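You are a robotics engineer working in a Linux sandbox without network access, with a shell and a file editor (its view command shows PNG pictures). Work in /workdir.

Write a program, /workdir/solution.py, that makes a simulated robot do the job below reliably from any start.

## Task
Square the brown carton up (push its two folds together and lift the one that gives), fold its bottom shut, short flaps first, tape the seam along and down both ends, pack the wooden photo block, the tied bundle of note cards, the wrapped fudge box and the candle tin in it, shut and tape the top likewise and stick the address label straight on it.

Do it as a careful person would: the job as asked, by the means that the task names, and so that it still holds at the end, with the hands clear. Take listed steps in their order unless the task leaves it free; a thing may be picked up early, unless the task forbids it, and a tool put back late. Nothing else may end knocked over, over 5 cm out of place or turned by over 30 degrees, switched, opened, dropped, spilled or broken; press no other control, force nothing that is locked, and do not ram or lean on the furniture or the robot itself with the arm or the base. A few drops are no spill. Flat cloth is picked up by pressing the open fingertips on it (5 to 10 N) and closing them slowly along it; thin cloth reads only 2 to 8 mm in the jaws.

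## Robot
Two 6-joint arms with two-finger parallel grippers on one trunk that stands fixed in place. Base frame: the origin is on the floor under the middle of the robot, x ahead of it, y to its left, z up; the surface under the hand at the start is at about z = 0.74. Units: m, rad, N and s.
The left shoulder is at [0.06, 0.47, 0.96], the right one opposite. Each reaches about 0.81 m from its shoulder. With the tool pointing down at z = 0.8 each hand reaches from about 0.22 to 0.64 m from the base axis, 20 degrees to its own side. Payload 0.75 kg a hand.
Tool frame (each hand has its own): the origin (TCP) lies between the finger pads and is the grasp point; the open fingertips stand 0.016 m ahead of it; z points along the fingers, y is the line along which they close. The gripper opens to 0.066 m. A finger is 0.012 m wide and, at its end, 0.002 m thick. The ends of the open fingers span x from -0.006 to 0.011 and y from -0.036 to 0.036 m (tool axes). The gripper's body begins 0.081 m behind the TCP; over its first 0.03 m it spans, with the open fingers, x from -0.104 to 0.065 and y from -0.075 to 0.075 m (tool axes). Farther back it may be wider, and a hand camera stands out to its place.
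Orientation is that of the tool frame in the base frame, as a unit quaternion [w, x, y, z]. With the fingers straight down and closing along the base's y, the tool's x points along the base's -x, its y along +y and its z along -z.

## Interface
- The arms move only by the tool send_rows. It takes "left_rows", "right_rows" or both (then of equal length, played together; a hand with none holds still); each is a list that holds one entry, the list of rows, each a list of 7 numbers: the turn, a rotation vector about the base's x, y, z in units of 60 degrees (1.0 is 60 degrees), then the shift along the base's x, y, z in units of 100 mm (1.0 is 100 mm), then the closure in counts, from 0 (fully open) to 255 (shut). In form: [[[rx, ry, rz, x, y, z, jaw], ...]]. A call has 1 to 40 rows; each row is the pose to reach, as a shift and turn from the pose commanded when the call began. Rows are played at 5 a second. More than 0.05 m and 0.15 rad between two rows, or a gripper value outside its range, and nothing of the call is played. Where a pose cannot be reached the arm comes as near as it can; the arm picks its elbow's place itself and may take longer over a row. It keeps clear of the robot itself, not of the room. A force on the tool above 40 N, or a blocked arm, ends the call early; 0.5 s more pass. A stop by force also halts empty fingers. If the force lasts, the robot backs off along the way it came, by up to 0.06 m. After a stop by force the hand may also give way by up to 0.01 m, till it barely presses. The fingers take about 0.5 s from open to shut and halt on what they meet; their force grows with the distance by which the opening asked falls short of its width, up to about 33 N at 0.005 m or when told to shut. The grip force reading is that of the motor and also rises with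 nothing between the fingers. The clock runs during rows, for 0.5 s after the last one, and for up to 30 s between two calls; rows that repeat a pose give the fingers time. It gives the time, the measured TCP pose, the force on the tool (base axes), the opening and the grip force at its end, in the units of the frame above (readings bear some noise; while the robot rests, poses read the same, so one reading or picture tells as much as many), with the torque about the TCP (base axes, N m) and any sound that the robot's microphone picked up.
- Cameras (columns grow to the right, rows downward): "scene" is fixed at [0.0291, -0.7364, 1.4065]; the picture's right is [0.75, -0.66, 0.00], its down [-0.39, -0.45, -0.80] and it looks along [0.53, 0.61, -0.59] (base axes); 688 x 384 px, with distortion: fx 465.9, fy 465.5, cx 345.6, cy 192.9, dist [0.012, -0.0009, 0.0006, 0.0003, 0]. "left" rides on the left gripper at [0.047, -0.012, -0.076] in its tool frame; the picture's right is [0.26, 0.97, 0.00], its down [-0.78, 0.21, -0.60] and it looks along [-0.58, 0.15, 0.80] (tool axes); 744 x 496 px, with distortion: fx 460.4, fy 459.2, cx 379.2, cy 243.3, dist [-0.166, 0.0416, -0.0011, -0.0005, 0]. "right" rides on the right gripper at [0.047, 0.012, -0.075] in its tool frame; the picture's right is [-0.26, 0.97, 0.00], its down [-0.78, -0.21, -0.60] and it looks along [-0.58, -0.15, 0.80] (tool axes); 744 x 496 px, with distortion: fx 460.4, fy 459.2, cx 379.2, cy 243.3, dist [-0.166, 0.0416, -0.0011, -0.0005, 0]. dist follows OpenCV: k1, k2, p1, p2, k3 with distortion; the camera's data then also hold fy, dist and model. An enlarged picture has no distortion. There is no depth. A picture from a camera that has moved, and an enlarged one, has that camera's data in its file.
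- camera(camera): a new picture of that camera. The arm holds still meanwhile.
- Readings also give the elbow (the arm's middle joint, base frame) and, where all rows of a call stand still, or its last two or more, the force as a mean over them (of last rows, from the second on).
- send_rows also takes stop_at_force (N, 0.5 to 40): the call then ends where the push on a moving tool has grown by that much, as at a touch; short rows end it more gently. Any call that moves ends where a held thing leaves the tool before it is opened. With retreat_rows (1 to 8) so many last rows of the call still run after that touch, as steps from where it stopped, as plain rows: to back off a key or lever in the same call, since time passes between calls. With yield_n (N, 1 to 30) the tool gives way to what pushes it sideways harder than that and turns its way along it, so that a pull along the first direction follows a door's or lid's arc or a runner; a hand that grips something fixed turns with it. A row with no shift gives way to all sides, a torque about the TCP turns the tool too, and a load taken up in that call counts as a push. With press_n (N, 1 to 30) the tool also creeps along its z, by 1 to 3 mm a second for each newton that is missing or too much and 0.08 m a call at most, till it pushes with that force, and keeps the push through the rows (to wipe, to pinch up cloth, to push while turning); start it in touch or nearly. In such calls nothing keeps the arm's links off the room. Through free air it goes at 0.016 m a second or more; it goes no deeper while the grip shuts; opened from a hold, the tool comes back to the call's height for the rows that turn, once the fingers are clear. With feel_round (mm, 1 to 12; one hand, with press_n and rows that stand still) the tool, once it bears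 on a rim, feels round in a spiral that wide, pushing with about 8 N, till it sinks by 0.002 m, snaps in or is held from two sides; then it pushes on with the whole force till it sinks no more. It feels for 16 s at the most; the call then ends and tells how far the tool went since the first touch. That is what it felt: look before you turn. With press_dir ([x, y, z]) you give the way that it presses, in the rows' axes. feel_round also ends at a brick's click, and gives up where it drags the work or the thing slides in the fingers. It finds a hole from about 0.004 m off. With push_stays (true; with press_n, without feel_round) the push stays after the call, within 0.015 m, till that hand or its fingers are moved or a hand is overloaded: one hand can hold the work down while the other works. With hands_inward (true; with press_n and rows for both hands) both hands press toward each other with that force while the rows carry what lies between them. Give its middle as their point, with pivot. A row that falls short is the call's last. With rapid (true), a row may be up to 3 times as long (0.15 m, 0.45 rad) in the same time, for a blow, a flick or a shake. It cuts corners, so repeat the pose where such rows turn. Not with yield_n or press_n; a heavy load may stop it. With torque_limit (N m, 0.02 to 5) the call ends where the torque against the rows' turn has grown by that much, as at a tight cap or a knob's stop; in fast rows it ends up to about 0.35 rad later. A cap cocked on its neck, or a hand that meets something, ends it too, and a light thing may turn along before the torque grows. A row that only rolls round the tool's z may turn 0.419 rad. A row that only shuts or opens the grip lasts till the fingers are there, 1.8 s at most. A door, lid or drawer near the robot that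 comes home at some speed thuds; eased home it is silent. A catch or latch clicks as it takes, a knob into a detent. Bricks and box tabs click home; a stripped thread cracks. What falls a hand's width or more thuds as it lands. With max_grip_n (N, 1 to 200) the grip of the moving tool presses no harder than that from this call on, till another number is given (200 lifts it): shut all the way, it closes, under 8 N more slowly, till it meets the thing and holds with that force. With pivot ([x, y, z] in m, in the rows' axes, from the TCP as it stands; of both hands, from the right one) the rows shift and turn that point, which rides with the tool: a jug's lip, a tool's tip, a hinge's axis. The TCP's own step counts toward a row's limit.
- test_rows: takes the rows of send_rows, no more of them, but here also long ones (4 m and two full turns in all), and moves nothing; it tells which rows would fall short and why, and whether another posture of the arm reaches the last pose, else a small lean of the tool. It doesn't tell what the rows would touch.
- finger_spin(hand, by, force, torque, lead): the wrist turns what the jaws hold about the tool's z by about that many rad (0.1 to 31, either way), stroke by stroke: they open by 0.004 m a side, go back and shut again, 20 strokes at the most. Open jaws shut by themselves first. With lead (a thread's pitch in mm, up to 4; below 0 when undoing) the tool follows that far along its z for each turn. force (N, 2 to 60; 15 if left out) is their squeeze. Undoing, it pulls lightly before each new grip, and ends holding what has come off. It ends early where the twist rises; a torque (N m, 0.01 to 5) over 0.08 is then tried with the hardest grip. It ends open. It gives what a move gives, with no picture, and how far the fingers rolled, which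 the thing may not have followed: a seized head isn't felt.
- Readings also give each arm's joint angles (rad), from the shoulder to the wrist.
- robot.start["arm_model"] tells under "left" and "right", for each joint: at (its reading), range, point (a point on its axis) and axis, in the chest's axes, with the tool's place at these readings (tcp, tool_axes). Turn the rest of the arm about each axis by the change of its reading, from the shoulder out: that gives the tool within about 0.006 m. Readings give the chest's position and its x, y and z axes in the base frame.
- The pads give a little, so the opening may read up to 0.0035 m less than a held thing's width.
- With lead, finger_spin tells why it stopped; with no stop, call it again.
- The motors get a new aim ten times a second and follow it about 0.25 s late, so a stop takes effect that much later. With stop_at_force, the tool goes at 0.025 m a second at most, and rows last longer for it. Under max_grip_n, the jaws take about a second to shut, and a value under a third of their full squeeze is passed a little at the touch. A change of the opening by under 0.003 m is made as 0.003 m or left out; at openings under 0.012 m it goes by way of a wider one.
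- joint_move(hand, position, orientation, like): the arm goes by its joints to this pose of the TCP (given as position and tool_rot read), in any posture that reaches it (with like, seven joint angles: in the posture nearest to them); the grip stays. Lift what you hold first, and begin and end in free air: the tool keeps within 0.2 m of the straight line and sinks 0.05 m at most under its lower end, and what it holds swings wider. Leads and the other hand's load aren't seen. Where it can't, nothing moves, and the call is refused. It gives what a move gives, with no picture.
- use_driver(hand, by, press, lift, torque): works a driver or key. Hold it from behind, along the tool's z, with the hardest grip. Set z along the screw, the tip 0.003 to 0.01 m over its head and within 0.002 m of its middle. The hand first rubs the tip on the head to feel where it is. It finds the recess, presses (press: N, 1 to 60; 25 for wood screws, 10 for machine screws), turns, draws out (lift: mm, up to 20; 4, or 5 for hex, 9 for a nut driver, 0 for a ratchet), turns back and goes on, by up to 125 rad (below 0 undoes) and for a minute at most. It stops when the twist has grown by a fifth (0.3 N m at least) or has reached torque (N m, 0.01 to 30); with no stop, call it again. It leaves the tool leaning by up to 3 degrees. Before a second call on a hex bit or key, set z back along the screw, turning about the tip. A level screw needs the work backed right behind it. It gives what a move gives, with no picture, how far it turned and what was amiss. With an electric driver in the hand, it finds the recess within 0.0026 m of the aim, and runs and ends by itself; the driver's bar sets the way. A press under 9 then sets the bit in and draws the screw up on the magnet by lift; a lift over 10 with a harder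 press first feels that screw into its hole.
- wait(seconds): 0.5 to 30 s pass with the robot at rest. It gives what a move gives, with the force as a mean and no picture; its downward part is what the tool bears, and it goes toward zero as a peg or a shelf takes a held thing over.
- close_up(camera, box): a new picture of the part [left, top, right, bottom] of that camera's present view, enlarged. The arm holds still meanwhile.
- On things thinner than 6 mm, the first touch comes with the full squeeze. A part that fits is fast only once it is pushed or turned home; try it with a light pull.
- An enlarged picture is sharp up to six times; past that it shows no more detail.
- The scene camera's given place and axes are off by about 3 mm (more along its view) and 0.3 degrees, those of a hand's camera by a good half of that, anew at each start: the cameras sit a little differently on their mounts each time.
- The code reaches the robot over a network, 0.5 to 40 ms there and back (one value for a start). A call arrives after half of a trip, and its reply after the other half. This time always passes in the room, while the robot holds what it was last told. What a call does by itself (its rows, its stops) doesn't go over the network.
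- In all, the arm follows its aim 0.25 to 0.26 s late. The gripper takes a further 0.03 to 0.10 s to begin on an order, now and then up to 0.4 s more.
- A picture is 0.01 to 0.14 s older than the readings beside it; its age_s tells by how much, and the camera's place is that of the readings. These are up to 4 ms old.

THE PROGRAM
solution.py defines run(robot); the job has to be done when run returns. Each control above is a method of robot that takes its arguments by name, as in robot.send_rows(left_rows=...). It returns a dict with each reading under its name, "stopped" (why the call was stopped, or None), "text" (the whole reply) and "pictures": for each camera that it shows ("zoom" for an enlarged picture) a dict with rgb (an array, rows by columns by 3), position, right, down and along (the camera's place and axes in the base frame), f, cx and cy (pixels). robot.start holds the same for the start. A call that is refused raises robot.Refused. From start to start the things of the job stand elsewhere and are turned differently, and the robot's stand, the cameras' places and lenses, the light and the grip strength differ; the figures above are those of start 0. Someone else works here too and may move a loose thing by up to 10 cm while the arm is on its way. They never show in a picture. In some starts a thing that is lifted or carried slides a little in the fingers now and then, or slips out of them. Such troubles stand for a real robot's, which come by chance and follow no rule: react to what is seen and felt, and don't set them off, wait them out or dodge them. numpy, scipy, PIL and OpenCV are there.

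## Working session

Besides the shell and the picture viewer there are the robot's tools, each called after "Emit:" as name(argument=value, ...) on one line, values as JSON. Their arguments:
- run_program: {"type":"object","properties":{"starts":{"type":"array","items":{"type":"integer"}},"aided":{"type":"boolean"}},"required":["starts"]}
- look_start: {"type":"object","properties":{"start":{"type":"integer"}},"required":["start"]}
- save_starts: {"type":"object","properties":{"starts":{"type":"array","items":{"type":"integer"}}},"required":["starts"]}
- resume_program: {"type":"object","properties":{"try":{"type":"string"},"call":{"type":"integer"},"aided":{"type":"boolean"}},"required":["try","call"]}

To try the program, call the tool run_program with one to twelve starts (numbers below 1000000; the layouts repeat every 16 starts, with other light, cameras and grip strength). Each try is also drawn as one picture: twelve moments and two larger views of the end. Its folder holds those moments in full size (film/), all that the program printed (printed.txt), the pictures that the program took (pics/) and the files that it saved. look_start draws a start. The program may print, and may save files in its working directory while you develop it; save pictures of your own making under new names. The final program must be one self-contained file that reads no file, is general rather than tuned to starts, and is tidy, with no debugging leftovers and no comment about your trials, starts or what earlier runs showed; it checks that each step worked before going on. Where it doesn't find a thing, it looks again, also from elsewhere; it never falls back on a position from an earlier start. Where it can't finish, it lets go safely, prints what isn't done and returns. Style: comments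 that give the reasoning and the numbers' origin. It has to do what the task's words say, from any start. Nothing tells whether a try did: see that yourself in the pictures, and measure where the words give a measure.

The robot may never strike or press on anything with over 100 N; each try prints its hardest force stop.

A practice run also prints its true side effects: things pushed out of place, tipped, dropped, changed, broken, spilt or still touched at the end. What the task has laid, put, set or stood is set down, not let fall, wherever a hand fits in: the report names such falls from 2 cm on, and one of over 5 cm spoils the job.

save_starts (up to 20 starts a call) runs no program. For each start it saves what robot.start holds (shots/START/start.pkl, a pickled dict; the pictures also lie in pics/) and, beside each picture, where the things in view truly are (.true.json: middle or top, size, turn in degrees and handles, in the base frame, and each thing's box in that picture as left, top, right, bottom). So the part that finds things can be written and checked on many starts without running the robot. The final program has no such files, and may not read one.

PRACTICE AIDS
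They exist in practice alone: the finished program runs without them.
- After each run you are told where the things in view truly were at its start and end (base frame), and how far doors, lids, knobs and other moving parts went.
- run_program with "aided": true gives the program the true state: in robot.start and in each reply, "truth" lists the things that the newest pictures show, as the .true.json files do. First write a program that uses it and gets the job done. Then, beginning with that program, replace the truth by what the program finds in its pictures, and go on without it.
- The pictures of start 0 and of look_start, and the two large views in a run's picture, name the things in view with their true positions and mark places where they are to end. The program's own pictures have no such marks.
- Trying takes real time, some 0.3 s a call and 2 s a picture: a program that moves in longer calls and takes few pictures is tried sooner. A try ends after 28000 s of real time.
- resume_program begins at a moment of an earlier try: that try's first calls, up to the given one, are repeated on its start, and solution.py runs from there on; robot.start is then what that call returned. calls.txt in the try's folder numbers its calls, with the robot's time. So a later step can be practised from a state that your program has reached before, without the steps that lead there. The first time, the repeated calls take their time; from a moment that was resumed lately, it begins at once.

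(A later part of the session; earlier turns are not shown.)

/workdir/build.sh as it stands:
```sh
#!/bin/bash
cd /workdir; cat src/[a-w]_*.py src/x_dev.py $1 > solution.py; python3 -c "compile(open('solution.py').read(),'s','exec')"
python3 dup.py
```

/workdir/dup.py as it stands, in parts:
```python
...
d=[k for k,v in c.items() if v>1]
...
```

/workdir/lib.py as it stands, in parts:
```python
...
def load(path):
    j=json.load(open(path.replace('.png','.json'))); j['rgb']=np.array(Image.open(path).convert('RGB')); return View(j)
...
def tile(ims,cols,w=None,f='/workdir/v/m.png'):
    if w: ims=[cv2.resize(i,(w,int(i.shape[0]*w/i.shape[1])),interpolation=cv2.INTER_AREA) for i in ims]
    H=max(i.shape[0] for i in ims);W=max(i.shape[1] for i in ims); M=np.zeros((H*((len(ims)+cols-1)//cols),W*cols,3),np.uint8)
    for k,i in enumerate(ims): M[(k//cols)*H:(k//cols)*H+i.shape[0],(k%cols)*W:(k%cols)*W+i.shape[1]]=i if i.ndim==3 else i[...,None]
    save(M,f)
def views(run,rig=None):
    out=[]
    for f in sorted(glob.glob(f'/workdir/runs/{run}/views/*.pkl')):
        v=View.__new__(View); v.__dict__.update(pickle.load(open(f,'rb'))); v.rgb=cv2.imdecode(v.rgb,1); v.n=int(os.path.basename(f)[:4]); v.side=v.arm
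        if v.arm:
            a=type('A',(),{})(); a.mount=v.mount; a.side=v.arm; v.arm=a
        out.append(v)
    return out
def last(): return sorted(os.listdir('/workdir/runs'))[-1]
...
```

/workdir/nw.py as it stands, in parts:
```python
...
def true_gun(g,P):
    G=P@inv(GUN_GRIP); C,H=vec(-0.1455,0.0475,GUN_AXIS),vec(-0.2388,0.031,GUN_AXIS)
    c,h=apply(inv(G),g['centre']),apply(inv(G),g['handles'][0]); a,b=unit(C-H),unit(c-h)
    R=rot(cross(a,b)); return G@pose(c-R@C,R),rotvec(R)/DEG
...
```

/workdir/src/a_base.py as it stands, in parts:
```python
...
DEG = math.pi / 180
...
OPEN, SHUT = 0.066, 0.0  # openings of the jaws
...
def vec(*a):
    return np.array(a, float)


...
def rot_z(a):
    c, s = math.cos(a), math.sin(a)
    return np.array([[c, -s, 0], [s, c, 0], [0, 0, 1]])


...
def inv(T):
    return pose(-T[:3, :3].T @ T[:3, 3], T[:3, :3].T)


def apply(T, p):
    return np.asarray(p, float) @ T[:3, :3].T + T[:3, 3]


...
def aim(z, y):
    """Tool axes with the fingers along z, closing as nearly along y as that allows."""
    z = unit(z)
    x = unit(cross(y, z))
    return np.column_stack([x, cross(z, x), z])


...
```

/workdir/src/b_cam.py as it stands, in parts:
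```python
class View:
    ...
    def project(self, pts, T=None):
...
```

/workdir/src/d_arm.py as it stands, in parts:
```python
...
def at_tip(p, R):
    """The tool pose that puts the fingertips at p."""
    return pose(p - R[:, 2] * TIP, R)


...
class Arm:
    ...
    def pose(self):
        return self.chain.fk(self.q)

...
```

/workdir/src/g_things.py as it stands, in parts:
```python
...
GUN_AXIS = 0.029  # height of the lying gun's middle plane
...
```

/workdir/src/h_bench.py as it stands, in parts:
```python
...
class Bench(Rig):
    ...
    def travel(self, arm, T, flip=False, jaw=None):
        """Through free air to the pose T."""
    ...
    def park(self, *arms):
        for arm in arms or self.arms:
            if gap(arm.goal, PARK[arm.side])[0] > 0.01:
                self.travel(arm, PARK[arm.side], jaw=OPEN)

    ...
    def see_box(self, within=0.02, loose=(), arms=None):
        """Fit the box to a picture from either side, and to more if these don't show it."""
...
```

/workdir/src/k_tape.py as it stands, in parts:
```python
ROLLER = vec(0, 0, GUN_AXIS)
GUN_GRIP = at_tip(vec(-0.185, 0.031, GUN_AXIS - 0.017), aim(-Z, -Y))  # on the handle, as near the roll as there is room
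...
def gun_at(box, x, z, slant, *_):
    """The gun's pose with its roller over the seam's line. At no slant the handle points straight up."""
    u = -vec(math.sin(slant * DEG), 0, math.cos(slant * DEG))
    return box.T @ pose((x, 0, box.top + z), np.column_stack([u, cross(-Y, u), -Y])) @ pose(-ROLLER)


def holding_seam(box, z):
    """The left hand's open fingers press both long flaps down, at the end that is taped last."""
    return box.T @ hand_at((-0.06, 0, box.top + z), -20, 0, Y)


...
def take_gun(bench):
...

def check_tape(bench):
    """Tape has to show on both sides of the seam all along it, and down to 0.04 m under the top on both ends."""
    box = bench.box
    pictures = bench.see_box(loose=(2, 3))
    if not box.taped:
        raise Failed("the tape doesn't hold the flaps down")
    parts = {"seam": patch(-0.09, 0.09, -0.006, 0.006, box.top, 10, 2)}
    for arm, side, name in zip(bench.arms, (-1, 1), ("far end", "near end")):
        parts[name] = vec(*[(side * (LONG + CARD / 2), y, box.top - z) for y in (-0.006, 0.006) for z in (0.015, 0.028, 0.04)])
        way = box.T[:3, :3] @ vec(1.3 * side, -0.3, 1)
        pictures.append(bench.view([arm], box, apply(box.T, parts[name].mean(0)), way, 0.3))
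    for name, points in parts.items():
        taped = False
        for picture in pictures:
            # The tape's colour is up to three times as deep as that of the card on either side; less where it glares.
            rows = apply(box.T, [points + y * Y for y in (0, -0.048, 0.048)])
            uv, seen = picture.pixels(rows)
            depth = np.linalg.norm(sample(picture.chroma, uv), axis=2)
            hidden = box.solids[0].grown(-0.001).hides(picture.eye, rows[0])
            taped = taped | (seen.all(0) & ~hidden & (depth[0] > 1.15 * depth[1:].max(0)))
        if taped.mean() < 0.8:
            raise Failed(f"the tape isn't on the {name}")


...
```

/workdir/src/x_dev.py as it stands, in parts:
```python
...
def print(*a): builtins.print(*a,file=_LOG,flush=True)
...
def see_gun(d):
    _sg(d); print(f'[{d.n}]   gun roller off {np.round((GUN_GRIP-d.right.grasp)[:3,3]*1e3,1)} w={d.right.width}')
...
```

```bash
cd /workdir; export OMP_NUM_THREADS=1 OPENBLAS_NUM_THREADS=1; ls runs/090_start36; head -c 600 runs/090_start36/calls.txt; grep -n "" runs/090_start36/out.txt | sed -n '/mark 7 /,/mark 8 /p' | cut -c1-200; python3 - <<'E'
from lib import *
ims=[]
for run in('090_start36','090_start39'):
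    V=[v for v in views(run) if 'check_tape' in v.where and 'see_box' not in v.where and v.side=='left']
    for v in V[:4]:
        im=v.rgb[100:400,200:560].copy(); cv2.putText(im,f'{run} {v.n}',(3,14),0,0.5,(255,255,0)); ims.append(im)
tile(ims,4)
E
```

```text
calls.txt
film
film.png
log.pkl
marks
out.txt
pics
printed.txt
solution.py
views
1 0.8 s joint_move
2 1.6 s joint_move
3 5.2 s send_rows
4 8.9 s send_rows
5 8.9 s camera
6 11.9 s send_rows
7 11.9 s camera
8 20.4 s send_rows
9 20.5 s camera
10 23.8 s send_rows
11 23.9 s camera
12 28.0 s send_rows
13 28.0 s camera
14 32.8 s send_rows
15 32.8 s camera
16 37.8 s send_rows
17 37.8 s camera
18 41.8 s send_rows
19 47.5 s send_rows
20 47.5 s camera
21 51.2 s send_rows
22 51.2 s camera
23 53.8 s send_rows
24 53.8 s camera
25 60.7 s send_rows
26 60.7 s camera
27 66.2 s send_rows
28 66.2 s camera
29 71.2 s send_rows
30 71.2 s camera
31 76.8 s send_rows
32 76.8 s camera
33 79.2 s send41:== mark 7 call 230 t 540
42:[234]   saw tape gun [ 0.652 -0.633  5.713] sup 0.90 col 2.61 err [-0.8 -5.1] -0.3 @confirm<take_gun<tape_once
43:[241]   right holds tape gun w=0.023
44:[249]   saw box [ 0.376 -0.078] [-50.  90.  88.  92.  53.  54.] sup 0.92 err [ 2.8 -3.3] 0.4 | bb=52 fb=52 lb=88 lw=90 rb=89 @find<see_box<lay_tape
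45:[255]   gun roller off [ 1.9 -2.4 -8.6] w=0.0218
46:[262] ! ['heard: rip'] @ roll_tape<lay_tape
47:[284] ! ['heard: snap'] @ roll_tape<lay_tape
48:[304]   saw box [ 0.38  -0.084] [-48.  90.  90.  90.  90.  90.] sup 0.75 err [ 2.6 -2.6] 0.1 | bb=90 fb=90 lb=90 lw=90 rb=90 @find<see_box<check_tape
49:[309] RETRY: the tape isn't on the far end
50:[312]   saw tape gun [ 0.654 -0.639  5.213] sup 0.88 col 2.61 err [-1.8 -7.4] -0.8 @confirm<take_gun<tape_once
51:[317]   right holds tape gun w=0.023
52:[325]   saw box [ 0.38  -0.085] [-48.  90.  90.  90.  90.  90.] sup 0.80 err [ 3.5 -3.7] 0.2 | bb=90 fb=90 lb=90 lw=90 rb=90 @find<see_box<lay_tape
53:[331]   gun roller off [ 3.6 -4.  -2.6] w=0.0218
54:[338] ! ['heard: rip'] @ roll_tape<lay_tape
55:[366] ! ['heard: snap'] @ roll_tape<lay_tape
56:[386]   saw box [ 0.388 -0.091] [-47.  90.  90.  90.  90.  90.] sup 0.76 err [ 4.  -3.5] 0.3 | bb=90 fb=90 lb=90 lw=90 rb=90 @find<see_box<check_tape
57:[391] RETRY: the tape isn't on the far end
58:[394]   saw tape gun [ 0.657 -0.651  4.488] sup 0.88 col 2.61 err [-1.7 -6.1] -0.5 @confirm<take_gun<tape_once
59:[401]   right holds tape gun w=0.023
60:[409]   saw box [ 0.387 -0.09 ] [-47.  90.  90.  90.  90.  90.] sup 0.81 err [ 3.3 -3.4] 0.2 | bb=90 fb=90 lb=90 lw=90 rb=90 @find<see_box<lay_tape
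61:[415]   gun roller off [ 0.4 -3.2 -3.7] w=0.0218
62:[423] ! ['heard: rip'] @ roll_tape<lay_tape
63:[449] ! ['heard: snap'] @ roll_tape<lay_tape
64:[469]   saw box [ 0.393 -0.099] [-46.  90.  90.  90.  90.  90.] sup 0.78 err [ 3.  -2.9] 0.2 | bb=90 fb=90 lb=90 lw=90 rb=90 @find<see_box<check_tape
65:[475] spy  [  0.39   -0.096 -46.   ] bb=90 fb=90 lb=90 lw=90 rb=90
66:   tape_seam done, cpu 30
67:== mark 8 call 475 t 1184
```

View /workdir/v/m.png

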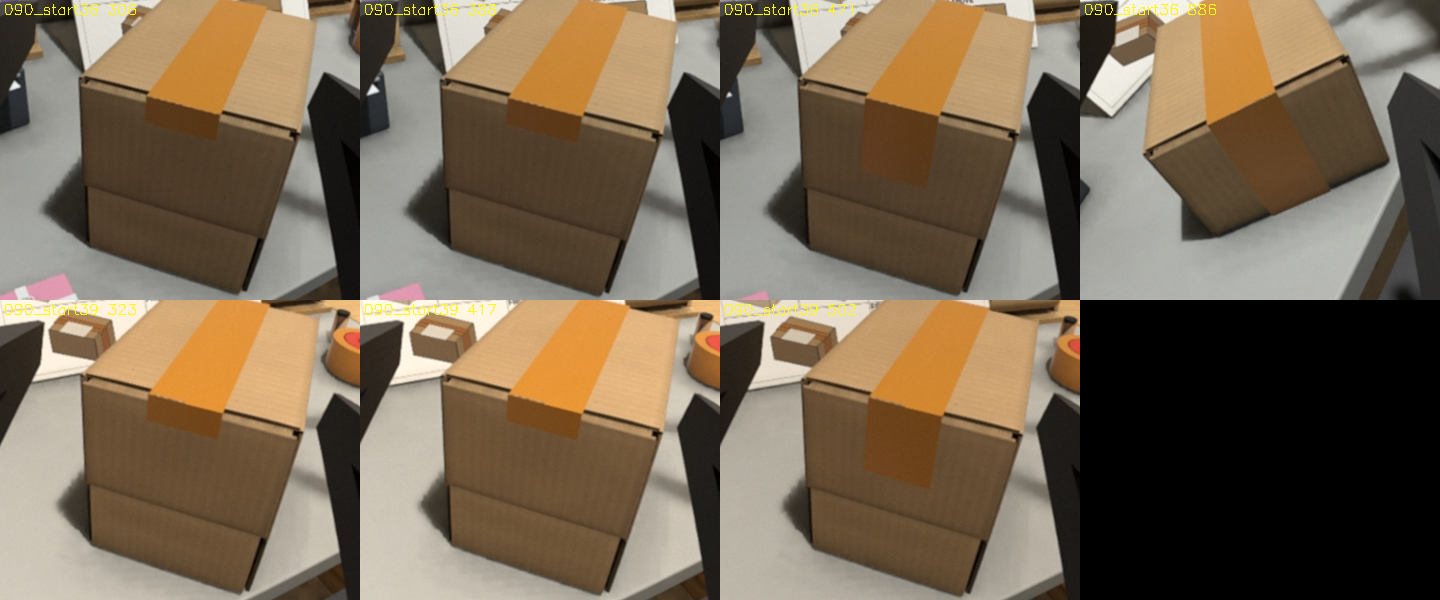

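```bash
cd /workdir; export OMP_NUM_THREADS=1 OPENBLAS_NUM_THREADS=1; cat > fw.py <<'E'
# true roller per call: fw.py run from to
from nw import *
run=sys.argv[1]; rng=[tuple(map(int,a.split('-'))) for a in sys.argv[2:]]
L=pickle.load(open(f'runs/{run}/log.pkl','rb')); txt=open(f'runs/{run}/out.txt').read(); snd={int(n):s for n,s in re.findall(r'\[(\d+)\] ! \[.heard: ([^\]]*)',txt)}
B=None
for n,name,w,kw,arms,tr in L:
    T={t['name']:t for t in tr or []}
    if 'brown carton inside' in T:
        t=T['brown carton inside']; y=t['yaw']*DEG
        if math.cos(y+50*DEG)<0: y+=math.pi
        B=pose((*t['top'][:2],0.909 if t['top'][2]>0.85 else 0.84),rot_z(y))
    if any(a<=n<=b for a,b in rng) and name=='send_rows' and 'red tape gun' in T:
        P,Gl,F,wd=arms[1]; G,r=true_gun(T['red tape gun'],P); G=inv(B)@G; nom=lambda A:np.round(apply(inv(B)@A@inv(GUN_GRIP),ROLLER)*1e3).astype(int)
        print(n,'true',np.round(apply(G,ROLLER)*1e3).astype(int),'hand',nom(P),'goal',nom(Gl),'sl',round(math.degrees(math.atan2(-G[0,0],-G[2,0]))),'turn',np.round(r[1:],1),f'w{wd*1e3:.1f}','F',np.round(F@B[:3,:3]).astype(int),'box',np.round(B[:2,3]*1e3).astype(int),snd.get(n,''))
E
python3 fw.py 090_start36 276-285 351-358 436-443; echo; python3 fw.py 090_start39 276-285 370-378 465-473; echo; python3 fw.py 090_start38 299-307
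```

```text
276 true [-82 -16  12] hand [-90  -9  11] goal [-90  -9  15] sl -57 turn [-2.6  2.7] w22.2 F [ 4 -3  1] box [373 -75] 
277 true [-117  -17   10] hand [-121  -10   13] goal [-120   -9   16] sl -58 turn [-2.4  0.4] w21.8 F [ 5 -4 -3] box [373 -75] 
278 true [-116  -17   -6] hand [-120  -11   -3] goal [-120   -9   -1] sl -58 turn [-2.4  0.6] w21.8 F [ 0  0 -1] box [373 -75] 
279 true [-103  -18   -9] hand [-103   -9   -1] goal [-111   -9   -1] sl -58 turn [-3.  -1.5] w21.8 F [-10   4  -5] box [373 -75] 
280 true [-102  -16   -7] hand [-101   -9    1] goal [-105   -9   -1] sl -58 turn [-2.4 -1.5] w22.2 F [-11   4  -4] box [373 -75] 
281 true [-102  -19   -9] hand [-103   -3   -3] goal [-102   -9  -25] sl -60 turn [-5.  -0.8] w21.8 F [-9  1  7] box [373 -75] 
282 true [-100  -16   -8] hand [-111    0  -17] goal [-103   -9  -50] sl -64 turn [-5.4  4.7] w22.6 F [-13   1  11] box [373 -75] 
283 true [-104  -21  -67] hand [-90  -7 -50] goal [-109   -9  -48] sl -47 turn [-4.9 -6. ] w23.0 F [-7  5 -7] box [373 -75] 
284 true [-103  -22  -67] hand [-85  -9 -48] goal [-93  -9 -48] sl -41 turn [-4.1 -7.2] w23.4 F [-9  3 -6] box [373 -75] snap'
285 true [-158  -23  -64] hand [-136  -10  -49] goal [-135   -9  -47] sl -30 turn [-4.3 -7.6] w23.4 F [ 4 -4 -2] box [373 -75] 
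351 true [-81  -3  12] hand [-90  -3  14] goal [-90  -3  19] sl -56 turn [-0.4  1.8] w21.8 F [ 5 -3  2] box [377 -81] 
352 true [-115   -4   11] hand [-121   -3   17] goal [-120   -3   18] sl -58 turn [-0.7  0.3] w21.8 F [ 5 -4 -3] box [377 -81] 
353 true [-115   -6   -8] hand [-121   -4   -3] goal [-120   -3    1] sl -58 turn [-0.8  0.3] w21.8 F [-1  1 -2] box [377 -81] 
354 true [-101   -3   -9] hand [-105   -2    0] goal [-111   -3    1] sl -58 turn [-0.4 -1.3] w21.8 F [-10   4  -6] box [377 -81] 
355 true [-102   -5   -8] hand [-102   -3    3] goal [-106   -3    1] sl -58 turn [-0.4 -2.1] w22.2 F [-11   3  -4] box [377 -81] 
356 true [-100   -3   -8] hand [-105    2   -3] goal [-103   -3  -23] sl -60 turn [-1.9 -0. ] w21.8 F [-9  1  6] box [377 -81] 
357 true [-99  -2  -9] hand [-112    6  -15] goal [-104   -3  -48] sl -63 turn [-3.  4.] w22.2 F [-13   3  10] box [377 -81] 
358 true [-99  -4  -9] hand [-114    4  -15] goal [-110   -3  -46] sl -58 turn [-2.6  4.7] w22.2 F [-12   4   7] box [377 -81] 
436 true [-81  -5  13] hand [-87  -3  13] goal [-88  -4  17] sl -56 turn [-1.5  1.9] w21.8 F [ 4 -2  1] box [384 -87] 
437 true [-114   -5   10] hand [-119   -5   13] goal [-118   -4   16] sl -58 turn [-1.1  0.8] w21.8 F [ 4 -3 -3] box [384 -87] 
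438 true [-113   -3   -5] hand [-118   -5   -3] goal [-118   -4   -1] sl -59 turn [-0.4  1.1] w21.8 F [-1  0 -2] box [384 -87] 
439 true [-98  -3  -7] hand [-101   -2   -2] goal [-109   -4   -1] sl -59 turn [-1.1 -0.6] w21.8 F [-9  4 -6] box [384 -87] 
440 true [-99  -4  -8] hand [-99  -3  -1] goal [-102   -4   -1] sl -58 turn [-1.  -1.3] w21.8 F [-10   3  -4] box [384 -87] 
441 true [-99  -2 -35] hand [-95  -3 -23] goal [-100   -4  -25] sl -56 turn [-0.4 -3.4] w22.2 F [-6 -1  0] box [384 -87] 
442 true [-100   -2  -65] hand [-90  -4 -48] goal [-96  -4 -50] sl -52 turn [-0.3 -5.5] w23.0 F [-5 -1  0] box [384 -87] 
443 true [-100   -1  -72] hand [-81  -3 -48] goal [-91  -4 -49] sl -43 turn [ 0.1 -8.7] w23.8 F [-8  3 -6] box [384 -87] 

276 true [-79  -4  12] hand [-84  -1  14] goal [-85   0  19] sl -55 turn [-0.1  1.4] w21.7 F [ 5 -4  2] box [362 -75] 
277 true [-113   -5   10] hand [-115   -1   15] goal [-115    0   19] sl -58 turn [-0.2  0.2] w21.7 F [ 5 -4 -4] box [362 -75] 
278 true [-114   -6   -4] hand [-115   -1    0] goal [-115    0    2] sl -58 turn [-0.4  0. ] w21.7 F [ 0  1 -2] box [362 -75] 
279 true [-103   -4   -8] hand [-103    0    0] goal [-107    0    2] sl -58 turn [-0.1 -1.3] w21.7 F [-11   4  -5] box [362 -75] 
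280 true [-104   -3   -9] hand [-101    0    2] goal [-104    0    2] sl -57 turn [-0.1 -2.2] w22.0 F [-12   4  -6] box [362 -75] 
281 true [-104   -2  -10] hand [-103    6   -2] goal [-101    0  -22] sl -59 turn [-1.6 -1.3] w21.7 F [-10   2   6] box [362 -75] 
282 true [-104   -3   -9] hand [-107   10  -10] goal [-102    0  -47] sl -61 turn [-3.2  1.7] w22.0 F [-14   4  13] box [362 -75] 
283 true [-102   -4   -8] hand [-110    9  -11] goal [-105    0  -45] sl -57 turn [-3.1  3.4] w22.2 F [-13   3   8] box [362 -75] 
284 true [-101   -4   -7] hand [-111    8  -10] goal [-108    0  -45] sl -53 turn [-3.2  3.6] w22.2 F [-12   3   8] box [362 -75] 
285 true [-101   -3   -7] hand [-111    9   -9] goal [-110    0  -46] sl -49 turn [-3.1  3.6] w22.2 F [-11   2  10] box [362 -75] 
370 true [-77  -4  13] hand [-82  -1  14] goal [-84  -2  19] sl -56 turn [-0.2  1.6] w21.7 F [ 4 -3  1] box [365 -79] 
371 true [-112   -6   11] hand [-115   -2   15] goal [-114   -2   18] sl -58 turn [-0.6  0.3] w21.7 F [ 5 -4 -4] box [365 -79] 
372 true [-112   -6   -5] hand [-114   -1   -1] goal [-114   -2    1] sl -58 turn [-0.4  0.2] w21.7 F [-1  0 -2] box [365 -79] 
373 true [-101   -6   -9] hand [-99   0   0] goal [-105   -2    1] sl -58 turn [-1.  -1.7] w21.7 F [-10   4  -6] box [365 -79] 
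374 true [-100   -5   -8] hand [-98  -1   1] goal [-100   -2    1] sl -58 turn [-0.5 -1.6] w21.7 F [-10   3  -4] box [365 -79] 
375 true [-99  -4  -8] hand [-99   5  -3] goal [-98  -2 -23] sl -60 turn [-2.2 -0.6] w21.7 F [-10   2   6] box [365 -79] 
376 true [-98  -2  -9] hand [-105    9  -12] goal [-99  -2 -48] sl -62 turn [-2.9  2.8] w22.0 F [-12   3  11] box [365 -79] 
377 true [-99  -6  -9] hand [-107    7  -13] goal [-103   -2  -46] sl -57 turn [-3.4  3.5] w22.2 F [-12   4   8] box [365 -79] 
378 true [-99  -5  -8] hand [-107    8  -11] goal [-106   -2  -46] sl -53 turn [-3.1  3.6] w22.2 F [-11   3   9] box [365 -79] 
465 true [-77  -5  12] hand [-81   1  14] goal [-81   2  20] sl -55 turn [-0.8  1.2] w21.7 F [ 4 -3  2] box [371 -86] 
466 true [-109   -3   12] hand [-112    3   15] goal [-111    3   17] sl -58 turn [-0.8  0.4] w21.7 F [ 4 -4 -3] box [371 -86] 
467 true [-111   -2   -6] hand [-113    3   -2] goal [-111    3    0] sl -58 turn [-0.7  0.3] w21.7 F [ 1  1 -2] box [371 -86] 
468 true [-99  -3  -8] hand [-98   4  -1] goal [-103    3    0] sl -58 turn [-1.1 -1.2] w21.7 F [-10   4  -6] box [371 -86] 
469 true [-98  -1  -9] hand [-97   4   0] goal [-99   3   0] sl -58 turn [-0.3 -1.6] w21.7 F [-11   4  -5] box [371 -86] 
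470 true [-98   1  -9] hand [-97  10  -4] goal [-97   3 -24] sl -60 turn [-1.8 -0.7] w21.7 F [-9  1  7] box [371 -86] 
471 true [-97  -1  -9] hand [-102   14  -10] goal [-97   3 -49] sl -62 turn [-3.6  1.9] w22.0 F [-12   5  14] box [371 -86] 
472 true [-96  -2  -8] hand [-105   12  -13] goal [-100    3  -47] sl -58 turn [-3.2  3.9] w22.2 F [-13   3   9] box [371 -86] 
473 true [-96  -3  -8] hand [-106   12  -12] goal [-104    3  -48] sl -54 turn [-3.8  4.2] w22.5 F [-11   2   8] box [371 -86] 

299 true [-84  -9  12] hand [-100   -5   12] goal [-100   -6   16] sl -56 turn [-0.9  1.7] w21.8 F [ 4 -4  1] box [370 -91] 
300 true [-119  -11   12] hand [-132   -6   15] goal [-131   -6   17] sl -58 turn [-1.1  0.2] w21.6 F [ 4 -3 -3] box [370 -91] 
301 true [-119  -11   -5] hand [-132   -6   -2] goal [-131   -6    0] sl -58 turn [-1.3  0.3] w21.6 F [-1  1 -1] box [370 -91] 
302 true [-108   -8   -9] hand [-118   -4   -1] goal [-125   -5    0] sl -58 turn [-0.9 -1.3] w21.8 F [-10   4  -6] box [373 -92] 
303 true [-107  -10   -8] hand [-116   -5    0] goal [-120   -5    0] sl -58 turn [-1.  -1.7] w22.0 F [-12   4  -5] box [373 -93] 
304 true [-107   -9   -8] hand [-119    1   -4] goal [-118   -6  -24] sl -60 turn [-3.2 -0.2] w21.8 F [-11   2   7] box [374 -93] 
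305 true [-109   -6  -10] hand [-127    6  -16] goal [-121   -3  -49] sl -63 turn [-3.5  3.4] w22.4 F [-14   4  11] box [375 -95] 
306 true [-108   -8   -9] hand [-129    5  -16] goal [-125   -3  -47] sl -58 turn [-3.9  4.3] w22.4 F [-12   4   7] box [375 -95] 
307 true [-108   -6   -8] hand [-129    7  -14] goal [-128   -3  -47] sl -54 turn [-3.8  4.5] w22.4 F [-12   1   9] box [375 -95] 
```

```bash
cd /workdir; export OMP_NUM_THREADS=1 OPENBLAS_NUM_THREADS=1; python3 fw.py 090_start39 259-276; python3 - <<'E'
from lib import *
ims=[]
V=[v for v in views('090_start39') if 'see_gun' in v.where][:2]
for v in V:
    P=v.poses[1]; G=P@inv(GUN_GRIP); c=v.project(apply(G,(-0.03,0.01,GUN_AXIS))).astype(int)
    im=v.rgb[max(0,c[1]-110):c[1]+110,max(0,c[0]-130):c[0]+130]; ims.append(cv2.resize(im,None,fx=3,fy=3,interpolation=cv2.INTER_CUBIC))
tile(ims,2)
E
```

```text
259 true [142   1 -65] hand [152  -3 -58] goal [154  -2 -56] sl 25 turn [ 1.1 -0.1] w21.7 F [ 0  0 -1] box [362 -75] 
260 true [121  -1 -69] hand [123  -3 -56] goal [130  -2 -56] sl 24 turn [0.4 2.5] w22.0 F [ 9  4 -7] box [362 -75] 
261 true [121  -1 -72] hand [120  -3 -57] goal [125  -2 -56] sl 23 turn [0.5 3.8] w22.5 F [ 9  5 -7] box [362 -75] 
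262 true [120  -2 -53] hand [113  -4 -33] goal [121  -2 -31] sl 20 turn [0.7 6. ] w23.0 F [  5  -1 -10] box [362 -75] rip'
263 true [120  -1 -29] hand [110  -4  -7] goal [115  -2  -3] sl 19 turn [0.9 7.3] w23.2 F [ 6  0 -9] box [362 -75] 
264 true [122   4   4] hand [130  -2  17] goal [130  -2  21] sl 24 turn [1.8 1.2] w21.7 F [ 0  1 -8] box [362 -75] 
265 true [106   3   5] hand [110  -3  19] goal [109  -2  22] sl 18 turn [1.9 1.8] w21.7 F [ 3  6 -4] box [362 -75] 
266 true [103   4   7] hand [115   2  15] goal [109  -2  12] sl 20 turn [ 0.5 -0.8] w21.7 F [3 0 8] box [362 -75] 
267 true [102   0   6] hand [114  -1  15] goal [109  -2  14] sl 20 turn [ 0.3 -0.7] w21.7 F [2 2 1] box [362 -75] 
268 true [67 -1  7] hand [78 -2 16] goal [74 -2 16] sl 10 turn [ 0.2 -0.8] w21.7 F [0 4 3] box [362 -75] 
269 true [39 -2  7] hand [47 -2 17] goal [44 -2 17] sl 3 turn [ 0.2 -0.4] w21.7 F [ 2 -2 -2] box [362 -75] 
270 true [38 -3  7] hand [47 -2 17] goal [44 -2 17] sl 3 turn [-0.2 -0.7] w21.7 F [ 1 -1 -2] box [362 -75] 
271 true [38 -3  7] hand [46 -2 17] goal [44 -2 17] sl 3 turn [-0.1 -0.8] w21.7 F [ 2 -2 -2] box [362 -75] 
272 true [39 -2  7] hand [46 -2 17] goal [44 -2 17] sl 3 turn [ 0.3 -0.4] w21.7 F [ 0 -1 -3] box [362 -75] 
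273 true [38 -4  7] hand [46 -2 17] goal [44 -2 17] sl 3 turn [-0.5 -0.4] w21.7 F [ 1 -2 -2] box [362 -75] 
274 true [2 0 8] hand [ 8  2 18] goal [ 3 -1 18] sl -12 turn [-0.4 -0.4] w21.7 F [ 2 -3  4] box [362 -75] 
275 true [-35  -4  10] hand [-35   0  17] goal [-38  -1  20] sl -31 turn [-0.8  0.5] w21.7 F [ 4 -3  2] box [362 -75] 
276 true [-79  -4  12] hand [-84  -1  14] goal [-85   0  19] sl -55 turn [-0.1  1.4] w21.7 F [ 5 -4  2] box [362 -75] 
```

View /workdir/v/m.png

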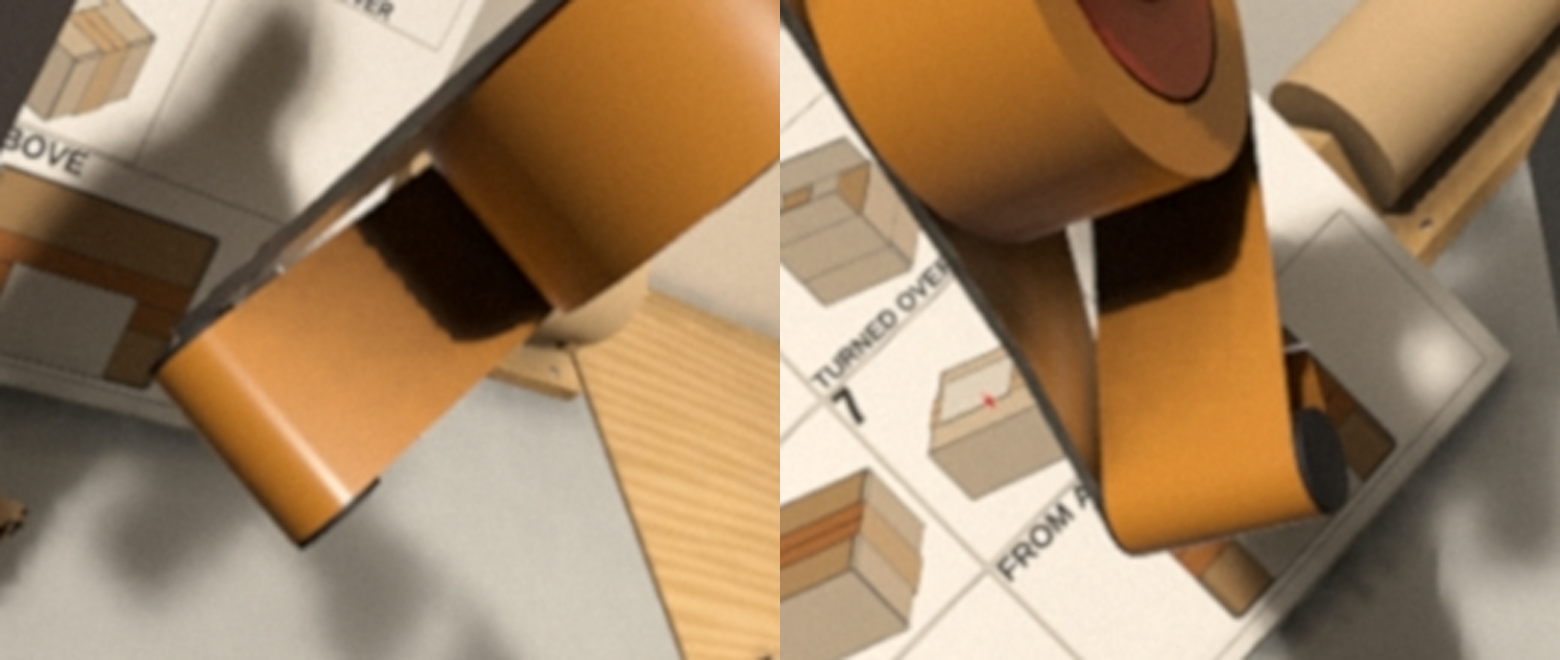

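```bash
cd /workdir; cat > ex/e52.py <<'E'
RESUME=[('090_start37',7)]
GUN_GRIP = at_tip(vec(-0.185, 0.031, 0.005), aim(-Z, -Y))
def main(d,L,R):
    box=d.box; d.park(L); take_gun(d); d.see_box(arms=[L]); see_gun(d)
    print('grip force',d.last.get('right_grip_force'))
    d.travel(L, holding_seam(box, 0.07), jaw=OPEN); L.push=-14*Z; d.go(L, holding_seam(box, 0.002), step=0.006)
    R.push_at=apply(inv(R.grasp),ROLLER); Bx=box.T[:3,0]
    def go(x,z,sl,push):
        R.push=-push*Bx; d.go(R,gun_at(box,x,z,sl)@R.grasp,step=0.008); return 'rip' in d.heard
    sl=20
    for depth in (0,0.006,0.012,0.018,0.024,0.030):
        go(0.14,-0.045,sl,0); go(0.1155-depth,-0.045,sl,6); F1=R.force@Bx; w1=R.width
        r=go(0.1155-depth,-0.015,sl,6)
        print(d.n,'depth',depth,'rip',r,'F',round(F1,1),round(R.force@Bx,1),'w',w1,R.width,d.last.get('right_grip_force'))
        if r: break
        go(0.14,-0.015,sl,0)
E
./build.sh ex/e52.py
```

```text
(no output)
```

Emit:
resume_program(try="090_start37", call=217, aided=true)

```text
start 37: the program ran to its end; ended at 669 s after 50 calls; force stops 0; side effects: parcel back bottom is still touched; parcel front bottom is still touched; parcel gun is still touched; picture: runs/093_start37/film.png
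truly, at the start (base frame, m): brown carton middle [0.439, -0.12, 0.742], turned -111.0 degrees; wooden photo block middle [0.341, 0.11, 0.752], turned -27.0 degrees; brown carton inside top [0.4, -0.105, 0.813], turned -111.0 degrees; tied bundle of note cards middle [0.469, 0.076, 0.75], turned -93.0 degrees; wrapped fudge box middle [0.357, 0.246, 0.757], turned -118.0 degrees; candle tin middle [0.545, 0.282, 0.757], turned 92.0 degrees; address label middle [0.57, 0.135, 0.815], turned -103.0 degrees; brown carton front bottom flap middle [0.361, -0.09, 0.742], turned to 0.0 degrees (shut 90.0, open 0.0); brown carton left bottom flap middle [0.375, -0.063, 0.748], turned to 0.0 degrees (shut 90.0, open 0.0); brown carton back bottom flap middle [0.31, -0.22, 0.751], turned to 0.0 degrees (shut 90.0, open 0.0); brown carton left wall middle [0.45, -0.092, 0.748], turned to 2.0 degrees (shut 90.0, open 0.0); brown carton back wall middle [0.388, -0.25, 0.751], turned to 178.0 degrees (shut 90.0, open 0.0); brown carton left top flap middle [0.524, -0.121, 0.748], turned to 0.0 degrees (shut 90.0, open 0.0); brown carton front top flap middle [0.517, -0.151, 0.742], turned to 0.0 degrees (shut 90.0, open 0.0); brown carton back top flap middle [0.466, -0.281, 0.751], turned to 0.0 degrees (shut 90.0, open 0.0); label feeder middle [0.595, 0.129, 0.777], turned -103.0 degrees
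truly, at the end (base frame, m): brown carton middle [0.317, -0.13, 0.859], turned -49.0 degrees; wooden photo block middle [0.424, 0.314, 0.752], turned 91.0 degrees; tied bundle of note cards middle [0.291, 0.313, 0.75], turned 91.0 degrees; wrapped fudge box middle [0.357, 0.246, 0.757], turned -118.0 degrees; candle tin middle [0.545, 0.282, 0.757], turned 92.0 degrees; address label middle [0.57, 0.135, 0.815], turned -103.0 degrees; brown carton left bottom flap middle [0.327, -0.034, 0.903], turned to 90.0 degrees (shut 90.0, open 0.0); brown carton left wall middle [0.303, -0.007, 0.859], turned to 89.7 degrees (shut 90.0, open 0.0); brown carton front bottom flap middle [0.343, -0.107, 0.907], turned to 90.3 degrees (shut 90.0, open 0.0); brown carton back bottom flap middle [0.398, -0.059, 0.907], turned to 90.3 degrees (shut 90.0, open 0.0); red tape gun middle [0.52, -0.256, 0.981], turned 108.0 degrees; brown carton back wall middle [0.425, -0.036, 0.859], turned to 90.3 degrees (shut 90.0, open 0.0); brown carton right bottom flap middle [0.414, -0.133, 0.903], turned to 90.0 degrees (shut 90.0, open 0.0); brown carton left top flap middle [0.303, -0.007, 0.779], turned to 0.0 degrees (shut 90.0, open 0.0); brown carton back top flap middle [0.424, -0.036, 0.775], turned to 0.7 degrees (shut 90.0, open 0.0); brown carton right wall middle [0.438, -0.16, 0.859], turned to 89.7 degrees (shut 90.0, open 0.0)
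truly, parts that move: brown carton front bottom flap turns from 90 (shut) to 0 (open) degrees: 0 at the start, 0 to 90.3 on the way, 90.3 at the end; brown carton left bottom flap turns from 90 (shut) to 0 (open) degrees: 0 at the start, 0 to 90 on the way, 90 at the end; brown carton back bottom flap turns from 90 (shut) to 0 (open) degrees: 0 at the start, 0 to 90.3 on the way, 90.3 at the end; brown carton left wall turns from 90 (shut) to 0 (open) degrees: 2 at the start, 2 to 89.7 on the way, 89.7 at the end; brown carton back wall turns from 90 (shut) to 0 (open) degrees: 178 at the start, 90.3 to 178 on the way, 90.3 at the end; brown carton left top flap turns from 90 (shut) to 0 (open) degrees: 0 at the start, 0 to 0 on the way, 0 at the end; brown carton front top flap turns from 90 (shut) to 0 (open) degrees: 0 at the start, 0 to 0.4 on the way, 0.4 at the end; brown carton back top flap turns from 90 (shut) to 0 (open) degrees: 0 at the start, 0 to 1.3 on the way, 0.7 at the end
```

```bash
cd /workdir; export OMP_NUM_THREADS=1 OPENBLAS_NUM_THREADS=1; cat runs/093_start37/out.txt | cut -c1-200; python3 fw.py 093_start37 244-280
```

```text
[221]   saw tape gun [ 0.62  -0.533  2.492] sup 0.91 col 2.60 err [-6.5 -8.3] -1.5 @confirm<take_gun<main
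[226]   right holds tape gun w=0.0218
[234]   saw box [ 0.37  -0.082] [-49.  90.  87.  90.  53.  52.] sup 0.90 err [ 1.3 -1. ] -0.4 | bb=52 fb=52 lb=88 lw=90 rb=88 @find<see_box<main
[240]   gun roller off [  5.   -1.5 -10.1] w=0.0218
grip force 23.2
246 depth 0 rip False F 6.5 3.2 w 0.0231 0.0231 23.0
250 depth 0.006 rip False F 5.7 3.6 w 0.0235 0.0235 23.4
254 depth 0.012 rip False F 5.1 2.8 w 0.0238 0.0241 22.8
258 depth 0.018 rip False F 5.7 4.8 w 0.0245 0.0248 22.9
262 depth 0.024 rip False F 6.2 3.6 w 0.0248 0.0252 23.0
266 depth 0.03 rip False F 7.0 2.6 w 0.0252 0.0255 23.1
END
244 true [143   0 -55] hand [145  -4 -43] goal [145  -4 -41] sl 20 turn [2.7 0.4] w21.8 F [ 0  1 -2] box [369 -81] 
245 true [121   1 -62] hand [107  -5 -42] goal [120  -4 -41] sl 16 turn [3.3 5.9] w23.1 F [ 7  4 -6] box [369 -81] 
246 true [120   3 -35] hand [104  -5 -13] goal [120  -4 -11] sl 16 turn [3.9 6.5] w23.1 F [ 3  0 -8] box [369 -81] 
247 true [143   7 -28] hand [144  -5 -13] goal [145  -4 -11] sl 20 turn [5.2 0.9] w21.8 F [-2 -4 -3] box [369 -81] 
248 true [144   6 -57] hand [146  -5 -43] goal [145  -4 -41] sl 20 turn [5.1 0.5] w21.8 F [1 0 0] box [369 -81] 
249 true [120   7 -68] hand [101  -4 -42] goal [114  -4 -41] sl 15 turn [5.1 7.5] w23.5 F [ 6  4 -7] box [369 -81] 
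250 true [122   9 -41] hand [ 99  -6 -13] goal [114  -4 -11] sl 14 turn [5.9 8.7] w23.5 F [ 4  0 -9] box [369 -81] 
251 true [144   9 -32] hand [146  -5 -14] goal [145  -4 -11] sl 19 turn [5.9 0.9] w21.8 F [-2 -4 -3] box [369 -81] 
252 true [149  11 -62] hand [148  -5 -44] goal [145  -4 -41] sl 18 turn [6.3 1.6] w21.8 F [ 1  0 -1] box [369 -81] 
253 true [121  10 -74] hand [ 96  -6 -43] goal [108  -4 -41] sl 12 turn [6.3 9.5] w23.8 F [ 5  5 -7] box [369 -81] 
254 true [120  12 -46] hand [ 93  -6 -13] goal [108  -4 -11] sl 12 turn [ 6.7 10.4] w24.1 F [ 3  1 -9] box [369 -81] 
255 true [140  12 -34] hand [144  -5 -14] goal [145  -4 -11] sl 20 turn [6.8 0.5] w21.8 F [-4 -5 -3] box [369 -81] 
256 true [144  13 -65] hand [146  -4 -43] goal [145  -4 -41] sl 19 turn [6.9 1.3] w21.8 F [ 0  0 -2] box [369 -81] 
257 true [122  12 -81] hand [ 91  -6 -42] goal [102  -3 -41] sl 10 turn [ 6.9 11.8] w24.5 F [ 6  4 -6] box [369 -81] 
258 true [121  12 -52] hand [ 89  -6 -13] goal [102  -3 -11] sl 10 turn [ 7.  11.9] w24.8 F [ 5  0 -8] box [369 -81] 
259 true [141  13 -39] hand [145  -6 -13] goal [145  -4 -11] sl 19 turn [7. 1.] w21.8 F [-3 -4 -3] box [369 -81] 
260 true [142  14 -69] hand [147  -5 -44] goal [145  -4 -41] sl 19 turn [7.  0.8] w21.8 F [ 0  1 -1] box [369 -81] 
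261 true [121  16 -88] hand [ 86  -5 -42] goal [ 96  -3 -41] sl 9 turn [ 7.8 13.3] w24.8 F [ 6  5 -5] box [369 -81] 
262 true [121  18 -59] hand [ 83  -5 -13] goal [ 96  -3 -11] sl 8 turn [ 8.3 13.6] w25.2 F [  4   0 -10] box [369 -81] 
263 true [151  16 -49] hand [144  -4 -15] goal [145  -4 -11] sl 16 turn [7.5 4.3] w21.8 F [-4 -4 -3] box [369 -81] 
264 true [152  13 -80] hand [144  -6 -44] goal [145  -4 -41] sl 15 turn [7.3 4.9] w21.8 F [ 0  0 -1] box [369 -81] 
265 true [122  19 -91] hand [ 80  -5 -42] goal [ 90  -3 -41] sl 7 turn [ 8.8 14.6] w25.2 F [ 7  5 -5] box [369 -81] 
266 true [121  20 -64] hand [ 77  -5 -14] goal [ 90  -3 -11] sl 6 turn [ 8.6 15.5] w25.5 F [ 3  0 -9] box [369 -81] 
267 true [140  21 -49] hand [145  -4 -14] goal [145  -4 -11] sl 19 turn [8.7 1.7] w20.7 F [-3 -4 -3] box [369 -81] 
```

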